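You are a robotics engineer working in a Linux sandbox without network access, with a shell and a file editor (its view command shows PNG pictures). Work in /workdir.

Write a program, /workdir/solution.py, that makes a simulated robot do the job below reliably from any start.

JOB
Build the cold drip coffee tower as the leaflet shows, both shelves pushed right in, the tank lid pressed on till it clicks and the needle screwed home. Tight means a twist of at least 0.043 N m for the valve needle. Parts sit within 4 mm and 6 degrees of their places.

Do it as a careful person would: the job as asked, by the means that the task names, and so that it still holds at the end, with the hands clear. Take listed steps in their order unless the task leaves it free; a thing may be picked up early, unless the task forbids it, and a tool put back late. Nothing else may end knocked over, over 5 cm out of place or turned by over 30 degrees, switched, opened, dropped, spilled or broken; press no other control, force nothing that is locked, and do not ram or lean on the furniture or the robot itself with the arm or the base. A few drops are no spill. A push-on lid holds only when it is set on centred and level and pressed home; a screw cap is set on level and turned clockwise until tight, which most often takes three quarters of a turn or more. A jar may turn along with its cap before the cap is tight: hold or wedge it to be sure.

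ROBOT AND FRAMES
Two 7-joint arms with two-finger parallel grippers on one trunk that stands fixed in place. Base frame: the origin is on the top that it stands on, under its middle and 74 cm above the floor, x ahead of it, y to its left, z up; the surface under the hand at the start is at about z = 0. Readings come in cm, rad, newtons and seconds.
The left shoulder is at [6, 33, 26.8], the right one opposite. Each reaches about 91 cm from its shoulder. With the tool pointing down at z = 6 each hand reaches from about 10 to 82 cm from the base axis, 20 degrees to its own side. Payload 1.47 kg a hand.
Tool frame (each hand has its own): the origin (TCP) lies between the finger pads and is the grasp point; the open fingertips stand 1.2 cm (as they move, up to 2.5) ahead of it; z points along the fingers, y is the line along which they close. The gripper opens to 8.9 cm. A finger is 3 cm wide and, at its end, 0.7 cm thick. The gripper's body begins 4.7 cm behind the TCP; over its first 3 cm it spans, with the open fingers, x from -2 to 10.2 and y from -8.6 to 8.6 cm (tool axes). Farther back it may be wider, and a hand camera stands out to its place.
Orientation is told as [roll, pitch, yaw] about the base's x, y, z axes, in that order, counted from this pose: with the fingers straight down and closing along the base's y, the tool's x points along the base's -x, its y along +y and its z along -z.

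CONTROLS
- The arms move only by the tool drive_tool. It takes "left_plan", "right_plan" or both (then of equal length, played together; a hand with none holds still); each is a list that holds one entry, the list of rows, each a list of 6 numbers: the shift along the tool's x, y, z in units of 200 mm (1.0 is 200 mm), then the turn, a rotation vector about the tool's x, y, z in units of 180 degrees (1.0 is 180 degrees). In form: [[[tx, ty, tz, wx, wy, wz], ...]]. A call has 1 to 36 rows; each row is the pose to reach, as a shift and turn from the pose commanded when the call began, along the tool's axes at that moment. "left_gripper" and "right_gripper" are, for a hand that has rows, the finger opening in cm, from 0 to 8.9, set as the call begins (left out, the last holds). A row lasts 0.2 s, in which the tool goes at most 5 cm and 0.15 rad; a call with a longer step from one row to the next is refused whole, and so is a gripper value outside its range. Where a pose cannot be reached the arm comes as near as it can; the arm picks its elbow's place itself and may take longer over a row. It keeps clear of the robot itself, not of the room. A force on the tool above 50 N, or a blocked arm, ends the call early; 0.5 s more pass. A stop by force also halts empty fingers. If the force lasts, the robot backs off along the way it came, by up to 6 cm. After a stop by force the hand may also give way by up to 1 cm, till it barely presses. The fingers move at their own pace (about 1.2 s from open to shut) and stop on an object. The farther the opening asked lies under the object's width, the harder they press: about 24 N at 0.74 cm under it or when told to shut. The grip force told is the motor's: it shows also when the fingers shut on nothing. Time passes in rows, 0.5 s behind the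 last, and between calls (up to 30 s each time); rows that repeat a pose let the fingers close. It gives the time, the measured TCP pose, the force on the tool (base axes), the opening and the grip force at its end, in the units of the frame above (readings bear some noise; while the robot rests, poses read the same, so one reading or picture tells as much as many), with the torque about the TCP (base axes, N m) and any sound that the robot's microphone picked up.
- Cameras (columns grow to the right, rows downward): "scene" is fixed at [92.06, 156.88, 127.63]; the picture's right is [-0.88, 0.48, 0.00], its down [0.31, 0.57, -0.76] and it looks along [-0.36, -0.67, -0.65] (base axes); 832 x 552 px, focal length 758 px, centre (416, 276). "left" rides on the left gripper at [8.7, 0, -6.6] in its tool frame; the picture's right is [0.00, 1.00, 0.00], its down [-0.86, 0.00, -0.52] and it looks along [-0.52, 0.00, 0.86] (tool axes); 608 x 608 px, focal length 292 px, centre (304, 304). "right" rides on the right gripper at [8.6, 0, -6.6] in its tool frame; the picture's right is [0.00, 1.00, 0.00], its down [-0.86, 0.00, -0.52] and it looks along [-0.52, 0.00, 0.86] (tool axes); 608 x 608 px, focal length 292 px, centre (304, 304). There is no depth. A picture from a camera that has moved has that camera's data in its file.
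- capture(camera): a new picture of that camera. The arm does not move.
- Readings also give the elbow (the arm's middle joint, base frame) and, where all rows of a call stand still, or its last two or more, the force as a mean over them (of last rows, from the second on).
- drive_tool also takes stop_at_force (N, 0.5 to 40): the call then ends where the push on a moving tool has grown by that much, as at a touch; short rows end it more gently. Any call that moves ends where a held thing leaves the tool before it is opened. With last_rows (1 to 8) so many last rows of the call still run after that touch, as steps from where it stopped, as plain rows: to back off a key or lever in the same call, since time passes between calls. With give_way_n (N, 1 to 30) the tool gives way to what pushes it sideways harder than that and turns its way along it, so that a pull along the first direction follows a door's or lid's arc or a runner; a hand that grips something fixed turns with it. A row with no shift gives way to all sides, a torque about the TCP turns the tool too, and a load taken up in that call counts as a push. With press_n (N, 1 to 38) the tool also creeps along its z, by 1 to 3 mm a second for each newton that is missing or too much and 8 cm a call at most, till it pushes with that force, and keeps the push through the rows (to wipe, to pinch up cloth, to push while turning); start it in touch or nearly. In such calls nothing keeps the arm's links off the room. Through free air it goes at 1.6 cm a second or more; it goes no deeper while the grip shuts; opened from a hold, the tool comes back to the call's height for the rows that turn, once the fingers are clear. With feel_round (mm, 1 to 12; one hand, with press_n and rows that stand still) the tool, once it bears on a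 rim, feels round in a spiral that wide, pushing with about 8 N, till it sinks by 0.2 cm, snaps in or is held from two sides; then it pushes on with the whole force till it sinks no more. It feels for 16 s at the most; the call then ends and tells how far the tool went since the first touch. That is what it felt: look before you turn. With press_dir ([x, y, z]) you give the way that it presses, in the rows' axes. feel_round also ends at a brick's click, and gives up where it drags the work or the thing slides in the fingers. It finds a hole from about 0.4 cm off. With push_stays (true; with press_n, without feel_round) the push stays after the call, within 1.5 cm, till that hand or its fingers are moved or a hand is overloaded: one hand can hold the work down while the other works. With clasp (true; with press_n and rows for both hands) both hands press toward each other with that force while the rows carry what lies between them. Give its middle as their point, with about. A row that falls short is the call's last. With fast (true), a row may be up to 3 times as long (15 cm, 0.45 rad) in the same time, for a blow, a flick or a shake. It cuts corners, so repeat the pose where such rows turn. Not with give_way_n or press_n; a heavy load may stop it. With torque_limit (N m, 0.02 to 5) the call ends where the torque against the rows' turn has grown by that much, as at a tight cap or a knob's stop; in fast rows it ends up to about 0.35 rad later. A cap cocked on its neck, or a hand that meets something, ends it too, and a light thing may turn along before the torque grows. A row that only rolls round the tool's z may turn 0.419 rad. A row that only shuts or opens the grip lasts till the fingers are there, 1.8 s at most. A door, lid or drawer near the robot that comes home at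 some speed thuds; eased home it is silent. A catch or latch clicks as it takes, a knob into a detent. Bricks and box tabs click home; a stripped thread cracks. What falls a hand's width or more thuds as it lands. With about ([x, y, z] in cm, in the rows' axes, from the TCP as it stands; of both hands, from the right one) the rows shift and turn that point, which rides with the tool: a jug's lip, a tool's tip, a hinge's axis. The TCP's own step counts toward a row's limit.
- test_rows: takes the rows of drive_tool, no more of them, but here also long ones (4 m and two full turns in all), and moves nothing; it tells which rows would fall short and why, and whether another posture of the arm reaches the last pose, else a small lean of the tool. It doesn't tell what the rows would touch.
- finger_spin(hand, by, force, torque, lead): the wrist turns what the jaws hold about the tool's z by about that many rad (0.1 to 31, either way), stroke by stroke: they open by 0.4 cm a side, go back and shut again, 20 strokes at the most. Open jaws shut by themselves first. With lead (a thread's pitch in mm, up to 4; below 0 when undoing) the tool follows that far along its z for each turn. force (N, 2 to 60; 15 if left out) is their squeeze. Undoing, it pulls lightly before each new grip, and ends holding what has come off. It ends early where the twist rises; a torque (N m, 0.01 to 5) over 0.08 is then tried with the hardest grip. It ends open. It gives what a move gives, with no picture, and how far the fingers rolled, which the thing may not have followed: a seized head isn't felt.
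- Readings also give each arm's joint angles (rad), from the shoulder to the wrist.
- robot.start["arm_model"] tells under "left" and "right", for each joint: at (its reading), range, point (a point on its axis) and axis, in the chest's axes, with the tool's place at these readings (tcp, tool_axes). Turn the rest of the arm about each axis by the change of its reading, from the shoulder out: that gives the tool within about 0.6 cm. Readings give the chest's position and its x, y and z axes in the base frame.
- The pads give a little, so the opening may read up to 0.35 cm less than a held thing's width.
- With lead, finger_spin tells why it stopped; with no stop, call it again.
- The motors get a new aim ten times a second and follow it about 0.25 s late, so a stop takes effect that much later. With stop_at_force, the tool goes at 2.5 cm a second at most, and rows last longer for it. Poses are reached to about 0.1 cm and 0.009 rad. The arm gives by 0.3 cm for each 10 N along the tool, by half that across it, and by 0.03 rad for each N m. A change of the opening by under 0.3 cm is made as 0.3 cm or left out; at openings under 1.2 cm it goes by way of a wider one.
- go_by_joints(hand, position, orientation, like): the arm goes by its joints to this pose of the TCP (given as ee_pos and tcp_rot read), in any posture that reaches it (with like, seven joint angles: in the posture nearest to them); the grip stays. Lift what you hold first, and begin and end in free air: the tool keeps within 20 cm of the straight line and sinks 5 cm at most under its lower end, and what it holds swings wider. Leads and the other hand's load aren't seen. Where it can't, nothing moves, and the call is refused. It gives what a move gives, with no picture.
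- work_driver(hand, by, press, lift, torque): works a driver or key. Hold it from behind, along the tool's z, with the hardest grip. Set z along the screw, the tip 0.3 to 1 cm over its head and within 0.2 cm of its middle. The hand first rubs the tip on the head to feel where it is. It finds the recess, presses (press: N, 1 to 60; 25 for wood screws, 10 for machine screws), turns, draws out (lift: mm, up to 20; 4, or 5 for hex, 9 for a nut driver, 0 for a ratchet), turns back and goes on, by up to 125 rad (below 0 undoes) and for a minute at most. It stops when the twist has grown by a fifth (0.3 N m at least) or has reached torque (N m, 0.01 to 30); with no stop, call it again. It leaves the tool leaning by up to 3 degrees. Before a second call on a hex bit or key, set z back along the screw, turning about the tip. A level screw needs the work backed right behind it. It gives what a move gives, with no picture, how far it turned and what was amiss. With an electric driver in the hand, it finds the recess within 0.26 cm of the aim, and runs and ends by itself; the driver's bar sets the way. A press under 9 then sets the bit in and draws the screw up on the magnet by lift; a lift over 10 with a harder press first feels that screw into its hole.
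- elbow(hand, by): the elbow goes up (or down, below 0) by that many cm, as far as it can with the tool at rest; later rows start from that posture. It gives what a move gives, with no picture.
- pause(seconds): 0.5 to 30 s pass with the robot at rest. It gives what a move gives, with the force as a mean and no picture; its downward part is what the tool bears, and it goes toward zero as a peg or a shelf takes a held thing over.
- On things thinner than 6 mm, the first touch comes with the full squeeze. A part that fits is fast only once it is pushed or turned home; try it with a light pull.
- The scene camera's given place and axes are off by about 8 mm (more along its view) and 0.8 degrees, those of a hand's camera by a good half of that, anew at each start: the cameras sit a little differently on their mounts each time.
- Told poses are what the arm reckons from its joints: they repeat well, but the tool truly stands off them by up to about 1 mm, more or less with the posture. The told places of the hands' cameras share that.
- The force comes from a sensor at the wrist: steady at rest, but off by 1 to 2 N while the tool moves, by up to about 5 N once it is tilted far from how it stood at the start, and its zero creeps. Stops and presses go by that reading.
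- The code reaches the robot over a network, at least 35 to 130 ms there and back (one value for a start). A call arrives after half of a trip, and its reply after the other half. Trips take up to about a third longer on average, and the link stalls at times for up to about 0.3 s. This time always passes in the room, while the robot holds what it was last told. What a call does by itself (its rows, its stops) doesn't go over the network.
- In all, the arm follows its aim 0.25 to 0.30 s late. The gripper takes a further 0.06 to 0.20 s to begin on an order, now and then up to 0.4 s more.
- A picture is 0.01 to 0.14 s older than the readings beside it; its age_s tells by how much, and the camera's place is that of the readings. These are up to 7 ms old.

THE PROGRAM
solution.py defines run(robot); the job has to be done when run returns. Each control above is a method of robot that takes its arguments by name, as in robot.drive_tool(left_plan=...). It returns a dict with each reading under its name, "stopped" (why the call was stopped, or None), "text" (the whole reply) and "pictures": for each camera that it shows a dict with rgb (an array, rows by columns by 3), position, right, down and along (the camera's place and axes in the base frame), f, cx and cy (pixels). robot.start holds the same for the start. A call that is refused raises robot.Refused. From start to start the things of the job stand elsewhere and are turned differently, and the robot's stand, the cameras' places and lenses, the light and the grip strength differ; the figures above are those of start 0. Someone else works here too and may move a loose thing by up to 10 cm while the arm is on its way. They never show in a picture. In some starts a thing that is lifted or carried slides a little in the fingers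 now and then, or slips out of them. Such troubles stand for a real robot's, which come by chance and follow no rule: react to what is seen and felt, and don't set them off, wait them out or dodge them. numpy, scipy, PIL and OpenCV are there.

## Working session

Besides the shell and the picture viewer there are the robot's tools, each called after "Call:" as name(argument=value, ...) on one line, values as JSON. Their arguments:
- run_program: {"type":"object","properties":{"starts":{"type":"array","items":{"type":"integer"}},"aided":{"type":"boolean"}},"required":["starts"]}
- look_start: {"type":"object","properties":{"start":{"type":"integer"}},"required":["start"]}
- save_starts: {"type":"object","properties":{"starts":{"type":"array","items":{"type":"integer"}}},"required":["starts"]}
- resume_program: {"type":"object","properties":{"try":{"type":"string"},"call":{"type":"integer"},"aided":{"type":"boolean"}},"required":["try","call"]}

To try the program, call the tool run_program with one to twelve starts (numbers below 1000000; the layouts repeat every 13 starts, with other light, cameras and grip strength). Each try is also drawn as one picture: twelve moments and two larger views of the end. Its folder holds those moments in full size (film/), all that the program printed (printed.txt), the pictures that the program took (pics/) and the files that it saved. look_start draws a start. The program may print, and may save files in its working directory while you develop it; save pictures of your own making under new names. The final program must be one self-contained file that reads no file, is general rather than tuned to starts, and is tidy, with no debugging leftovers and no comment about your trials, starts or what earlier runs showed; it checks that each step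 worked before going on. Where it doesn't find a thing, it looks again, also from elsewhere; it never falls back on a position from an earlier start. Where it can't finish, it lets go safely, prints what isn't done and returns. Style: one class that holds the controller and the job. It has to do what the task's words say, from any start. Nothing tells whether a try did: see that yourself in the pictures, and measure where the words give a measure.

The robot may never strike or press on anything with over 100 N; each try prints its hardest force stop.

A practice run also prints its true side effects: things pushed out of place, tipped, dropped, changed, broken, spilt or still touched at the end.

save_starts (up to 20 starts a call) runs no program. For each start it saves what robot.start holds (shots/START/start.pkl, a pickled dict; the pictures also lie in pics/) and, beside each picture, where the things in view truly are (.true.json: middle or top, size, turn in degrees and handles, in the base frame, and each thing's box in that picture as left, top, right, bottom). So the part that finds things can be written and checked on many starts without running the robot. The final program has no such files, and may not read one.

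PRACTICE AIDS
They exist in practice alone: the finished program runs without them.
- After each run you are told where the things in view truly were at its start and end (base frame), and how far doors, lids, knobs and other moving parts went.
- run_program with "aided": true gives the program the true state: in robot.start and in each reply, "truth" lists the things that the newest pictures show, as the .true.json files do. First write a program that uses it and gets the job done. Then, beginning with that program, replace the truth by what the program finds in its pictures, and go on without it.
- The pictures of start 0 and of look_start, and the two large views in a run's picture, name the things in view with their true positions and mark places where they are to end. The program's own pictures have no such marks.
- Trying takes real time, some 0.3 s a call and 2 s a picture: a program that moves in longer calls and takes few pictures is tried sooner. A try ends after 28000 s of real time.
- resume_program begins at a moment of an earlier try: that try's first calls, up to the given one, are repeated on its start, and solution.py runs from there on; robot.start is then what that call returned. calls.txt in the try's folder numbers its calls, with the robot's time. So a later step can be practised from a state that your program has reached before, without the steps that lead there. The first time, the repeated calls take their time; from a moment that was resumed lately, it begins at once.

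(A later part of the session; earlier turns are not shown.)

Call:
run_program(starts=[0,5], aided=true)

```text
start 0: the program ran to its end; ended at 277 s after 151 calls; force stops 0; side effects: tower carafe is still touched; picture: runs/036_start0/film.png
truly, at the start (base frame, cm): slate base middle [20.0, 25.8, 1.3], turned -92.0 degrees; slotted upright middle [28.9, 1.5, 12.8], turned 91.0 degrees; slotted shelf middle [48.6, 20.1, 0.5], turned -153.0 degrees; slotted upright middle [28.8, 7.0, 12.8], turned 91.0 degrees; slotted shelf middle [40.3, -15.5, 0.5], turned 134.0 degrees; coffee carafe middle [35.1, 24.4, 3.6], turned 93.0 degrees; funnel ring middle [33.9, 42.3, 0.9], turned -41.0 degrees; rubber collar middle [56.6, 40.7, 0.9], turned 6.0 degrees; brew glass middle [26.8, 70.4, 3.1], turned -81.0 degrees; coffee basket middle [30.4, 55.8, 2.0], turned 59.0 degrees; shower plate middle [43.4, 39.7, 1.2], turned -79.0 degrees; drip nozzle middle [46.0, 47.5, 1.2], turned 154.0 degrees; water tank middle [46.4, 72.7, 3.6], turned 1.0 degrees; tank lid middle [49.7, 60.0, 0.8], turned -100.0 degrees; valve needle middle [11.7, 11.0, 0.8], turned -144.0 degrees; parts block middle [28.8, 7.0, 2.3], turned 91.0 degrees
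truly, at the end (base frame, cm): slate base middle [20.5, 25.8, 1.3], turned -92.0 degrees; slotted upright middle [28.9, 1.5, 12.8], turned 91.0 degrees; slotted shelf middle [48.6, 20.1, 0.5], turned -153.0 degrees; slotted upright middle [28.8, 7.0, 12.8], turned 91.0 degrees; slotted shelf middle [40.3, -15.5, 0.5], turned 134.0 degrees; coffee carafe middle [60.4, 15.9, 34.6], turned -64.0 degrees; funnel ring middle [33.9, 42.3, 0.9], turned -41.0 degrees; rubber collar middle [56.6, 40.7, 0.9], turned 6.0 degrees; brew glass middle [26.8, 70.4, 3.1], turned -81.0 degrees; coffee basket middle [30.4, 55.8, 2.0], turned 59.0 degrees; shower plate middle [43.4, 39.7, 1.2], turned -79.0 degrees; drip nozzle middle [46.0, 47.5, 1.2], turned 154.0 degrees; water tank middle [46.4, 72.7, 3.6], turned 1.0 degrees; tank lid middle [49.7, 60.0, 0.8], turned -100.0 degrees; valve needle middle [11.7, 11.0, 0.8], turned -144.0 degrees
#113 CALL go_by_joints the robot refused a move: it found no way there; nothing moved
#113 carafe: the robot refused a move: it found no way there; nothing moved
#114 CALL go_by_joints the robot refused a move: it found no way there; nothing moved
#114 carafe: the robot refused a move: it found no way there; nothing moved
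#130 CALL go_by_joints the robot refused a move: it found no way there; nothing moved
#130 carafe: the robot refused a move: it found no way there; nothing moved
#131 CALL go_by_joints the robot refused a move: it found no way there; nothing moved
#131 carafe: the robot refused a move: it found no way there; nothing moved
#147 CALL go_by_joints the robot refused a move: it found no way there; nothing moved
#147 carafe: the robot refused a move: it found no way there; nothing moved
#150 CALL go_by_joints the robot refused a move: it found no way there; nothing moved
#150 carafe: the robot refused a move: it found no way there; nothing moved
#151 CALL go_by_joints the robot refused a move: it found no way there; nothing moved
#151 carafe: the robot refused a move: it found no way there; nothing moved
#151 GAVE UP the carafe is not in its place ['build', 'assemble', 'assemble']

start 5: the program ran to its end; ended at 1120 s after 625 calls; force stops 0; side effects: none; picture: runs/036_start5/film.png
truly, at the start (base frame, cm): slate base middle [37.0, 19.4, 1.3], turned 48.0 degrees; slotted upright middle [8.2, 7.1, 12.8], turned 15.0 degrees; slotted shelf middle [42.5, 0.4, 0.5], turned 120.0 degrees; slotted upright middle [13.5, 8.5, 12.8], turned 15.0 degrees; slotted shelf middle [25.7, -11.2, 0.5], turned -133.0 degrees; coffee carafe middle [51.1, 35.5, 3.6], turned 137.0 degrees; funnel ring middle [48.4, 12.4, 0.9], turned -51.0 degrees; rubber collar middle [22.4, 27.2, 0.9], turned 14.0 degrees; brew glass middle [60.2, 14.7, 3.1], turned 30.0 degrees; coffee basket middle [61.1, 27.8, 2.0], turned -34.0 degrees; shower plate middle [71.8, 24.5, 1.2], turned -67.0 degrees; drip nozzle middle [52.2, 24.6, 1.2], turned -46.0 degrees; water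 tank middle [55.7, 49.6, 3.6], turned -139.0 degrees; tank lid middle [73.6, 36.6, 0.8], turned 77.0 degrees; valve needle middle [16.6, -5.2, 0.8], turned 116.0 degrees; leaflet middle [43.2, 63.6, 13.3], turned 43.0 degrees
truly, at the end (base frame, cm): slate base middle [37.0, 19.4, 1.3], turned 48.0 degrees; slotted upright middle [33.5, 15.6, 13.2], turned 48.0 degrees; slotted shelf middle [38.1, 18.4, 11.1], turned 48.0 degrees; slotted upright middle [40.5, 23.3, 13.2], turned 48.0 degrees; slotted shelf middle [38.2, 18.1, 22.7], turned 45.0 degrees; coffee carafe middle [37.0, 19.4, 4.4], turned 67.0 degrees; rubber collar middle [36.9, 19.5, 11.7], turned -1.0 degrees; brew glass middle [36.9, 19.5, 14.0], turned -13.0 degrees; coffee basket middle [36.9, 19.5, 16.1], turned -16.0 degrees; drip nozzle middle [37.1, 19.3, 23.2], turned 122.0 degrees; water tank middle [37.1, 19.2, 26.8], turned 140.0 degrees; tank lid middle [37.1, 19.2, 30.6], turned 15.0 degrees; valve needle middle [37.1, 19.2, 28.7], turned 53.0 degrees; leaflet middle [43.2, 63.6, 13.3], turned 43.0 degrees
#266 basket: it could not be gripped
#415 !! drive_tool heard: snap
#438 needle: the lid is not where it was
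#625 DONE cpu 120
```

```bash
cd /workdir; sed -n '18,200p' runs/036_start0/log.txt | cut -c1-170 | head -42; echo ......; grep -v -e search -e SAVED -e belief runs/036_start5/log.txt | cut -c1-150 | awk '/stroke/{n++; if(n%5 && n<24) next} 1'
```

```text
#29 search lid 0.93 [49.62 60.00 0.00 y0.0 t0.0]
#29 search needle 0.71 [8.09 13.15 0.21 y148.8 t81.9]
#29 site [34.94 27.27  0.  ] ['carafe']
#33 refit carafe 0.65 [ 0.07 -0.16  0.  ] [35.12 24.20 0.00 y0.0 t0.0]
#36 refit carafe 0.37 [-0.04 -0.09  0.  ] [35.08 24.11 0.00 y0.0 t0.0]
#37 search carafe 0.30 [35.07 24.07 0.00 y0.0 t0.0]
#39 search carafe 0.77 [35.12 24.31 0.00 y0.0 t0.0]
#42 refit carafe 0.60 [ 0.01 -0.1   0.  ] [35.13 24.21 0.00 y0.0 t0.0]
#45 refit carafe 0.37 [-0.04 -0.08  0.  ] [35.09 24.13 0.00 y0.0 t0.0]
#46 search carafe 0.28 [35.06 24.08 0.00 y0.0 t0.0]
#48 search carafe 0.70 [35.12 24.25 0.00 y0.0 t0.0]
#51 refit carafe 0.63 [ 0.   -0.03  0.  ] [35.12 24.22 0.00 y0.0 t0.0]
#54 refit carafe 0.39 [-0.06 -0.1   0.  ] [35.06 24.11 0.00 y0.0 t0.0]
#55 search carafe 0.28 [35.06 24.12 0.00 y0.0 t0.0]
#57 search carafe 0.70 [35.10 24.28 0.00 y0.0 t0.0]
#60 refit carafe 0.93 [-0.08 -0.08  0.  ] [35.03 24.20 0.00 y0.0 t0.0]
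#63 refit carafe 0.59 [ 0.03 -0.02  0.  ] [35.06 24.18 0.00 y0.0 t0.0]
#64 grip carafe 5.7 23.9 [0.03 0.02 0.05]
#76 refit base 0.83 [-0.07 -0.1   0.  ] [19.87 25.68 0.00 y88.2 t0.0]
#90 search base 0.59 [20.41 25.90 0.00 y-92.0 t0.0]
#90 calibrated 0.96 [20.50 25.85 0.00 y-92.3 t0.0] [ 8.61  0.26 -6.14]
#90 SAVED carafe 167.20
#95 refit carafe 0.94 [0.04 0.11 0.  ] [45.48 2.88 0.00 y0.0 t0.0]
#98 refit carafe 0.08 [-0.12 -0.14  0.  ] [45.36 2.74 0.00 y0.0 t0.0]
#99 search carafe 0.38 [51.28 -2.42 0.00 y0.0 t0.0]
#101 search carafe 0.65 [51.34 -2.32 0.00 y0.0 t0.0]
#104 refit carafe 0.94 [0.01 0.01 0.  ] [51.35 -2.31 0.00 y0.0 t0.0]
#107 refit carafe 0.79 [-0.02 -0.    0.  ] [51.33 -2.31 0.00 y0.0 t0.0]
#108 grip carafe 5.81 24.0 [-0.04 -0.01 -0.01]
#113 CALL go_by_joints the robot refused a move: it found no way there; nothing moved
#113 carafe: the robot refused a move: it found no way there; nothing moved
#114 CALL go_by_joints the robot refused a move: it found no way there; nothing moved
#114 carafe: the robot refused a move: it found no way there; nothing moved
#122 refit carafe 0.97 [-0.    0.04  0.  ] [45.00 1.39 0.00 y60.0 t0.0]
#125 refit carafe 0.84 [-0.03 -0.01  0.  ] [44.97 1.38 0.00 y60.0 t0.0]
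#126 grip carafe 5.81 24.5 [ 0.02  0.02 -0.06]
#130 CALL go_by_joints the robot refused a move: it found no way there; nothing moved
#130 carafe: the robot refused a move: it found no way there; nothing moved
#131 CALL go_by_joints the robot refused a move: it found no way there; nothing moved
#131 carafe: the robot refused a move: it found no way there; nothing moved
#139 refit carafe 0.98 [0.06 0.05 0.  ] [45.06 1.39 0.00 y60.0 t0.0]
#142 refit carafe 0.83 [-0.01 -0.01  0.  ] [45.05 1.38 0.00 y60.0 t0.0]
......
#23 calibrated 0.92 [36.98 19.44 0.00 y-131.9 t0.0] [ 8.53 -0.13 -6.35]
#33 calibrated 0.92 [36.97 19.46 0.00 y48.1 t0.0] [ 8.39 -0.03 -6.4 ]
#36 refit carafe 0.78 [-0.03 -0.04  0.  ] [51.13 35.51 0.00 y0.0 t0.0]
#39 refit carafe 0.03 [ 0.05 -0.08  0.  ] [51.18 35.44 0.00 y0.0 t0.0]
#45 refit carafe 0.94 [-0.01  0.03  0.  ] [57.65 39.69 0.00 y0.0 t0.0]
#48 refit carafe 0.68 [-0.05  0.01  0.  ] [57.60 39.69 0.00 y0.0 t0.0]
#49 grip carafe 5.68 23.9 [ 0.05 -0.03 -0.01]
#53    TRUE carafe [38.1, 25.3] z[5.6, 12.8] y67.0 t0
#53 hold carafe 0.57 [ 0. -0. -0.] [0.07 0.02 0.  ]
#53 hold carafe 0.73 [ 0.1   0.02 -0.05] [-0.05 -0.38 -0.  ]
#53 refit base 0.97 [-0.04 -0.    0.  ] [36.93 19.45 0.00 y48.1 t0.0]
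#60 lowered (0, 0) 0.04 [-0.1 -0.4  0.5]
#64    TRUE carafe [37.0, 19.4] z[0.8, 8.0] y67.0 t0
#64 refit carafe 0.75 [ 0.04 -0.01  0.07] [36.98 19.45 0.89 y-71.9 t0.0]
#67 refit ring 0.70 [-0.03  0.    0.  ] [48.44 12.40 0.00 y0.0 t0.0]
#70 refit ring 0.49 [ 0.02 -0.02  0.  ] [48.45 12.38 0.00 y0.0 t0.0]
#76 refit ring 0.74 [-0.04  0.04  0.  ] [48.44 12.40 0.00 y0.0 t0.0]
#79 refit ring 0.53 [-0.   -0.05  0.  ] [48.43 12.35 0.00 y0.0 t0.0]
#80 grip ring 5.8 23.9 [ 0.   -0.05 -0.04]
#85    TRUE ring [38.2, 25.4] z[11.1, 12.8] y-93.0 t0
#85 hold ring 0.47 [-0.01  0.01 -0.  ] [-0.03 -0.01  0.  ]
#85 hold ring 0.58 [ 0.04  0.01 -0.07] [-0.08 -0.25  0.  ]
#85 refit carafe 0.66 [-0.01 -0.01  0.  ] [36.96 19.44 0.89 y-71.9 t0.0]
#92 lowered (0, 0) 0.08 [0.1 0.  0.5]
#96    TRUE ring [37.0, 19.4] z[7.3, 9.0] y-93.0 t0
#96 refit ring 0.59 [ 0.03 -0.04  0.13] [36.99 19.40 7.43 y-42.1 t0.0]
#100 refit first upright 0.82 [-0.01  0.13  0.  ] [13.43 8.65 0.60 y15.5 t0.0]
#103 grip first upright 1.2 23.9 [ 0.06  0.   -0.03]
#109    TRUE upright [8.2, 7.1] z[0.6, 25.1] y15.0 t0 | upright [40.6, 23.2] z[5.6, 30.1] y48.0 t0
#109 hold first upright 0.82 [ 0.02  0.01 -0.  ] [0.09 0.38 0.09]
#109 hold first upright 0.92 [0.06 0.01 0.49] [0.09 0.02 0.02]
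#109 refit base 0.93 [ 0.01 -0.02  0.  ] [36.94 19.44 0.00 y48.1 t0.0]
#116 lowered (0, 0) 0.07 [-0.2  0.1  0.5]
#119    TRUE upright [8.2, 7.1] z[0.6, 25.1] y15.0 t0 | upright [40.4, 23.3] z[0.9, 25.4] y48.0 t0
#119 refit first upright 0.90 [ 0.03  0.02 -0.17] [40.44 23.33 0.73 y48.4 t0.0]
#125 refit second upright 0.82 [-0.05  0.19  0.  ] [8.09 7.26 0.60 y15.3 t0.0]
#128 grip second upright 1.2 24.1 [-0.02 -0.01 -0.05]
#133    TRUE upright [33.5, 15.4] z[5.5, 30.0] y48.0 t0 | upright [40.4, 23.3] z[0.9, 25.4] y48.0 t0
#133 hold second upright 0.86 [ 0.14 -0.01 -0.  ] [-0.03  0.2  -0.05]
#133 hold second upright 0.85 [ 0.14 -0.01 -0.23] [-0.02  0.31 -0.03]
#133 refit base 0.89 [ 0.02 -0.01  0.  ] [36.96 19.43 0.00 y48.1 t0.0]
#140 lowered (0, 0) 0.06 [0.  0.  0.2]
#143    TRUE upright [33.5, 15.5] z[0.9, 25.4] y48.0 t0 | upright [40.4, 23.3] z[0.9, 25.4] y48.0 t0
#143 refit second upright 0.87 [-0.01 -0.07  0.  ] [33.48 15.49 0.90 y48.2 t0.0]
#147 refit lower shelf 0.89 [-0.02 -0.    0.  ] [41.14 -0.38 0.00 y120.6 t0.0]
#150 refit lower shelf 0.78 [-0.03 -0.03  0.  ] [41.12 -0.41 0.00 y120.4 t0.0]
#151 grip lower shelf 2.79 23.9 [-0.01 -0.04 -0.  ]
#156    TRUE shelf [44.8, 12.3] z[10.6, 11.7] y48.0 t0 | shelf [25.7, -11.2] z[0.0, 1.0] y-133.0 t0
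#156 hold lower shelf 0.75 [-0.02  0.   -0.  ] [-0.26  0.01  0.19]
#156 hold lower shelf 0.79 [ 0.    0.01 -0.04] [-0.31  0.21  0.15]
#164    TRUE shelf [38.1, 18.5] z[10.6, 11.7] y48.0 t0 | shelf [25.7, -11.2] z[0.0, 1.0] y-133.0 t0
#164 hold lower shelf 0.83 [-0.02  0.01 -0.  ] [ 0.08  0.02 -0.21]
#164 hold lower shelf 0.86 [-0.01  0.01 -0.04] [ 0.07  0.29 -0.2 ]
#164 slid 0 [ 0.    0.22 10.68] [ 0.1  -0.71 -1.2 ]
#167    TRUE shelf [38.1, 18.4] z[10.6, 11.6] y48.0 t0 | shelf [25.7, -11.2] z[0.0, 1.0] y-133.0 t0
#167 refit lower shelf 0.82 [-0.05  0.01 -0.01] [36.91 19.45 10.63 y48.1 t0.0]
#174 refit collar 0.75 [-0.02 -0.04  0.  ] [22.40 27.14 0.00 y0.0 t0.0]
#177 refit collar 0.52 [0.02 0.05 0.  ] [22.42 27.19 0.00 y0.0 t0.0]
#178 grip collar 3.83 8.2 [-0.04  0.   -0.03]
#184    TRUE collar [32.9, 15.0] z[28.3, 30.2] y0.0 t0
#184 hold collar 0.51 [-0.01  0.02  0.  ] [-0.2   0.   -0.13]
#184 hold collar 0.53 [-0.15 -0.   -0.04] [-0.1   1.5  -0.13]
#184 refit lower shelf 0.93 [-0.01  0.06  0.  ] [36.90 19.50 10.63 y48.1 t0.0]
#191 lowered (0, 0) -0.04 [ 0.2 -0.3  0.7]
#195    TRUE collar [36.9, 19.5] z[10.8, 12.6] y-1.0 t0
#195 refit collar 0.93 [-0.03  0.01 -0.1 ] [36.87 19.51 10.73 y-12.1 t0.0]
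#201 refit glass 0.89 [-0.04  0.01  0.  ] [60.25 14.78 0.00 y0.0 t0.0]
#204 refit glass 0.64 [-0.04  0.06  0.  ] [60.21 14.83 0.00 y0.0 t0.0]
#205 grip glass 4.97 23.9 [ 0.05 -0.03 -0.01]
#210    TRUE glass [40.9, 23.9] z[28.4, 34.5] y-12.0 t0
#210 hold glass 0.51 [0.08 0.01 0.  ] [-0.03 -0.   -0.  ]
#210 hold glass 0.53 [ 0.11  0.01 -0.05] [ 0.01 -0.45 -0.  ]
#210 refit collar 0.95 [-0.    0.03  0.  ] [36.87 19.54 10.73 y-12.1 t0.0]
#217 lowered (0, 0) 0.04 [-0.1  0.2  0.8]
#221    TRUE glass [36.9, 19.5] z[11.0, 17.1] y-12.0 t0
#221 refit glass 0.95 [-0.02 -0.01  0.19] [36.84 19.54 11.11 y-42.0 t0.0]
#224 refit basket 0.58 [-0.09 -0.    0.  ] [61.06 27.79 0.00 y0.0 t0.0]
#227 refit basket 0.45 [ 0.04 -0.02  0.  ] [61.10 27.77 0.00 y0.0 t0.0]
#233 refit basket 0.60 [-0.02 -0.04  0.  ] [61.15 27.81 0.00 y0.0 t0.0]
#236 refit basket 0.45 [-0.06 -0.01  0.  ] [61.09 27.81 0.00 y0.0 t0.0]
#242 refit basket 0.61 [ 0.02 -0.01  0.  ] [61.16 27.83 0.00 y0.0 t0.0]
#245 refit basket 0.47 [-0.08 -0.04  0.  ] [61.08 27.79 0.00 y0.0 t0.0]
#251 refit basket 0.61 [-0.05 -0.06  0.  ] [61.11 27.79 0.00 y0.0 t0.0]
#254 refit basket 0.46 [-0.    0.05  0.  ] [61.11 27.84 0.00 y0.0 t0.0]
#260 refit basket 0.63 [ 0.   -0.03  0.  ] [61.13 27.78 0.00 y0.0 t0.0]
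#263 refit basket 0.45 [-0.03  0.05  0.  ] [61.10 27.83 0.00 y0.0 t0.0]
#266 basket: it could not be gripped
#269 refit basket 0.58 [ 0.03 -0.04  0.  ] [61.16 27.81 0.00 y0.0 t0.0]
#272 refit basket 0.50 [-0.08 -0.    0.  ] [61.08 27.81 0.00 y0.0 t0.0]
#273 grip basket 5.36 23.0 [-0.05 -0.11 -0.03]
#278    TRUE basket [40.9, 24.0] z[28.3, 32.3] y-16.0 t0
#278 hold basket 0.47 [0.01 0.01 0.  ] [0.05 0.01 0.  ]
#278 hold basket 0.63 [-0.08  0.01  0.07] [-0.01 -1.51  0.  ]
#278 refit glass 0.94 [0.01 0.01 0.  ] [36.85 19.54 11.11 y-42.0 t0.0]
#286 lowered (0, 0) -0.20 [0.2 0.  0.7]
#290    TRUE basket [36.9, 19.5] z[14.1, 18.1] y-16.0 t0
#290 refit basket 0.91 [ 0.03 -0.05 -0.1 ] [36.88 19.49 14.11 y18.1 t0.0]
#293 refit plate 0.76 [-0.08  0.02  0.  ] [71.76 24.59 0.00 y0.0 t0.0]
#296 refit plate 0.67 [ 0.04 -0.01  0.  ] [71.80 24.58 0.00 y0.0 t0.0]
#297 grip plate 1.27 23.8 [-0.01  0.06  0.  ]
#302    TRUE plate [40.8, 23.9] z[28.4, 30.7] y-78.0 t0
#302 hold plate 0.62 [-0.02  0.01  0.  ] [-0.07  0.    0.  ]
#302 hold plate 0.49 [0.06 0.01 0.16] [-0.06 -0.51  0.  ]
#302 refit basket 0.90 [0. 0. 0.] [36.89 19.49 14.11 y18.1 t0.0]
#309 lowered (0, 0) -0.01 [0.  0.  1.1]
#313    TRUE plate [36.9, 19.5] z[17.5, 19.8] y-78.0 t0
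#313 refit plate 0.97 [-0.06  0.03  0.05] [36.83 19.52 17.56 y-11.8 t0.0]
#317 refit upper shelf 0.97 [ 0.06 -0.05  0.  ] [26.96 -12.31 0.00 y-133.1 t0.0]
#320 refit upper shelf 0.91 [ 0.01 -0.02  0.  ] [26.97 -12.33 0.00 y-133.1 t0.0]
#321 grip upper shelf 2.79 23.7 [-0.02 -0.01 -0.03]
#326    TRUE shelf [38.1, 18.4] z[10.6, 11.6] y48.0 t0 | shelf [44.9, 12.3] z[22.1, 23.2] y48.0 t0
#326 hold upper shelf 0.78 [-0.04  0.   -0.  ] [ 0.02 -0.06  0.01]
#326 hold upper shelf 0.88 [ 0.01  0.01 -0.04] [-0.07 -0.06 -0.11]
#334    TRUE shelf [38.1, 18.4] z[10.6, 11.6] y48.0 t0 | shelf [38.0, 18.4] z[22.3, 23.3] y48.0 t0
#334 hold upper shelf 0.89 [ 0.01  0.   -0.  ] [-0.13 -0.02 -0.12]
#334 hold upper shelf 0.89 [ 0.05  0.   -0.05] [-0.04  0.22 -0.2 ]
#334 slid 0 [-0.07  0.21 22.26] [ 0.17 -0.79 -0.8 ]
#337    TRUE shelf [38.1, 18.4] z[10.6, 11.6] y48.0 t0 | shelf [38.1, 18.4] z[22.2, 23.2] y48.0 t0
#337 refit upper shelf 0.90 [-0.14  0.07 -0.01] [36.82 19.50 22.16 y48.1 t0.0]
#342 refit nozzle 0.68 [-0.04 -0.03  0.  ] [52.23 24.61 0.00 y0.0 t0.0]
#345 refit nozzle 0.52 [ 0.06 -0.03  0.  ] [52.29 24.57 0.00 y0.0 t0.0]
#346 grip nozzle 5.12 23.5 [ 0.03 -0.07 -0.05]
#353    TRUE nozzle [40.8, 23.9] z[28.4, 30.7] y122.0 t0
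#353 hold nozzle 0.49 [-0.03  0.02  0.  ] [-0.1   0.01 -0.  ]
#353 hold nozzle 0.66 [-0.07  0.01 -0.  ] [-0.08  1.34  0.  ]
#353 refit upper shelf 0.89 [ 0.11 -0.04  0.  ] [36.93 19.46 22.16 y48.1 t0.0]
#360 lowered (0, 0) 0.09 [ 0.3  0.1 -1.7]
#364    TRUE nozzle [36.9, 19.4] z[22.1, 24.4] y122.0 t0
#364 refit nozzle 0.62 [-0.04 -0.01  0.01] [36.88 19.45 22.01 y168.1 t0.0]
#367 refit tank 0.79 [-0.14  0.04  0.  ] [55.69 49.62 0.00 y0.0 t0.0]
#370 refit tank 0.60 [0.01 0.06 0.  ] [55.70 49.68 0.00 y0.0 t0.0]
#371 grip tank 5.8 23.6 [0.04 0.03 0.  ]
#376    TRUE tank [40.8, 23.8] z[28.4, 35.5] y179.0 t0
#376 hold tank 0.66 [-0.01 -0.   -0.  ] [-0.01 -0.    0.  ]
#376 hold tank 0.64 [ 0.07  0.01 -0.03] [ 0.03 -0.72 -0.  ]
#376 refit nozzle 0.68 [-0.02 -0.02  0.  ] [36.87 19.43 22.01 y168.1 t0.0]
#383 lowered (0, 0) 0.06 [-0.1  0.6  0.8]
#387    TRUE tank [36.9, 19.3] z[23.3, 30.4] y179.0 t0
#387 refit tank 0.73 [-0.02 -0.08  0.13] [36.85 19.35 23.34 y-41.9 t0.0]
#390 refit lid 0.87 [-0.05 -0.01  0.  ] [73.55 36.59 0.00 y0.0 t0.0]
#393 refit lid 0.74 [-0.02 -0.    0.  ] [73.52 36.59 0.00 y0.0 t0.0]
#394 grip lid 5.76 23.3 [-0.01 -0.02  0.06]
#398    TRUE lid [40.9, 23.9] z[33.4, 35.0] y65.0 t0
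#398 hold lid 0.68 [-0.03  0.01  0.  ] [-0.04  0.02 -0.  ]
#398 hold lid 0.70 [-0.07  0.01  0.07] [-0.03 -0.42  0.  ]
#398 refit tank 0.69 [ 0.01 -0.01  0.  ] [36.86 19.34 23.34 y-41.9 t0.0]
#405 lowered (0, 0) 0.20 [0.3 0.  1.1]
#409    TRUE lid [36.8, 19.3] z[29.9, 31.5] y65.0 t0
#409 refit lid 0.87 [-0.02 -0.02  0.17] [36.85 19.32 29.91 y-11.9 t0.0]
#415 !! drive_tool heard: snap
#420 refit needle 0.44 [-0.   0.1  0. ] [19.63 -3.17 0.21 y33.1 t81.9]
#425 refit needle 0.50 [-0.08 -0.15  0.  ] [20.09 -3.01 0.21 y32.6 t81.9]
#428 refit needle 0.62 [0.01 0.04 0.  ] [20.05 -2.89 0.21 y33.4 t81.9]
#431 refit needle 0.52 [-0.04 -0.04  0.  ] [20.01 -2.93 0.21 y33.3 t81.9]
#432 grip needle 2.37 23.7 [0.1  0.03 0.03]
#438    TRUE needle [36.9, 19.3] z[34.1, 42.6] y99.0 t0
#438 hold needle 0.70 [0.23 0.01 0.  ] [-0.07  0.    0.14]
#438 hold needle 0.75 [0.12 0.01 0.09] [-0.08  1.14  0.16]
#438 refit lid 0.43 [0.02 0.01 0.  ] [36.88 19.35 29.74 y0.0 t0.0]
#438 needle: the lid is not where it was
#441    TRUE needle [36.8, 19.2] z[34.4, 42.9] y98.0 t0
#441 hold needle 0.64 [-0. -0.  0.] [-0.01  0.    0.06]
#441 hold needle 0.73 [-0.07 -0.    0.06] [-0.01  1.52  0.04]
#441 refit lid 0.70 [ 0.02 -0.07  0.  ] [36.89 19.27 29.74 y0.0 t0.0]
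#449 lowered (0, 0) -0.35 [0.4 0.7 0.6]
#453    TRUE needle [36.9, 19.3] z[25.0, 33.5] y103.0 t0
#453 refit needle 0.58 [ 0.01 -0.03  0.04] [36.90 19.23 24.98 y47.4 t0.0]
#457 refit needle 0.63 [ 0.02  0.04 -0.14] [36.92 19.27 24.84 y47.4 t0.0]
#478 stroke 0.35 [-1.   0.6  6.9] 0.01
#498 stroke 0.35 [-0.8  0.9  7.1] 0.01
#518 stroke 0.35 [-0.8  1.1  6.8] 0.00
#538 stroke 0.35 [0.8 0.3 6.2] 0.02
#554 stroke 0.35 [-0.7  0.8  7.1] -0.01
#558 stroke 0.35 [-0.8  1.2  6.9] 0.02
#562 stroke 0.35 [-0.8  1.7  7.2] 0.01
#566 stroke 0.35 [-0.7  0.9  6.8] 0.02
#570 stroke 0.35 [0.8 0.6 7.7] 0.03
#574 stroke 0.50 [0.6 0.  9.3] 0.05
#578 stroke 0.65 [ 0.2  0.8 11. ] 0.06
#582 stroke 0.65 [ 0.   1.1 10.8] 0.06
#586 stroke 0.80 [-0.4  0.7 13.8] 0.06
#590 stroke 0.80 [-0.2  1.7 12.4] 0.06
#594 stroke 0.80 [-0.1  2.2 12.5] 0.05
#598 stroke 0.80 [-0.4  1.9 12.6] 0.08
#602 stroke 0.80 [-0.6  1.7 12.3] 0.06
#606 stroke 0.80 [-0.6  1.1 12.6] 0.05
#610 stroke 0.80 [-0.8  1.6 13.8] 0.06
#614 stroke 0.80 [-0.2  1.2 12.3] 0.06
#618 stroke 0.80 [ 0.   1.2 12.5] 0.07
#622 stroke 0.80 [-0.1  1.1 12.3] 0.07
#624    TRUE needle [37.1, 19.2] z[24.4, 32.9] y53.0 t0
#624 refit needle 0.51 [ 0.08 -0.07 -0.14] [36.99 19.21 24.20 y47.4 t0.0]
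#625 DONE cpu 120
```

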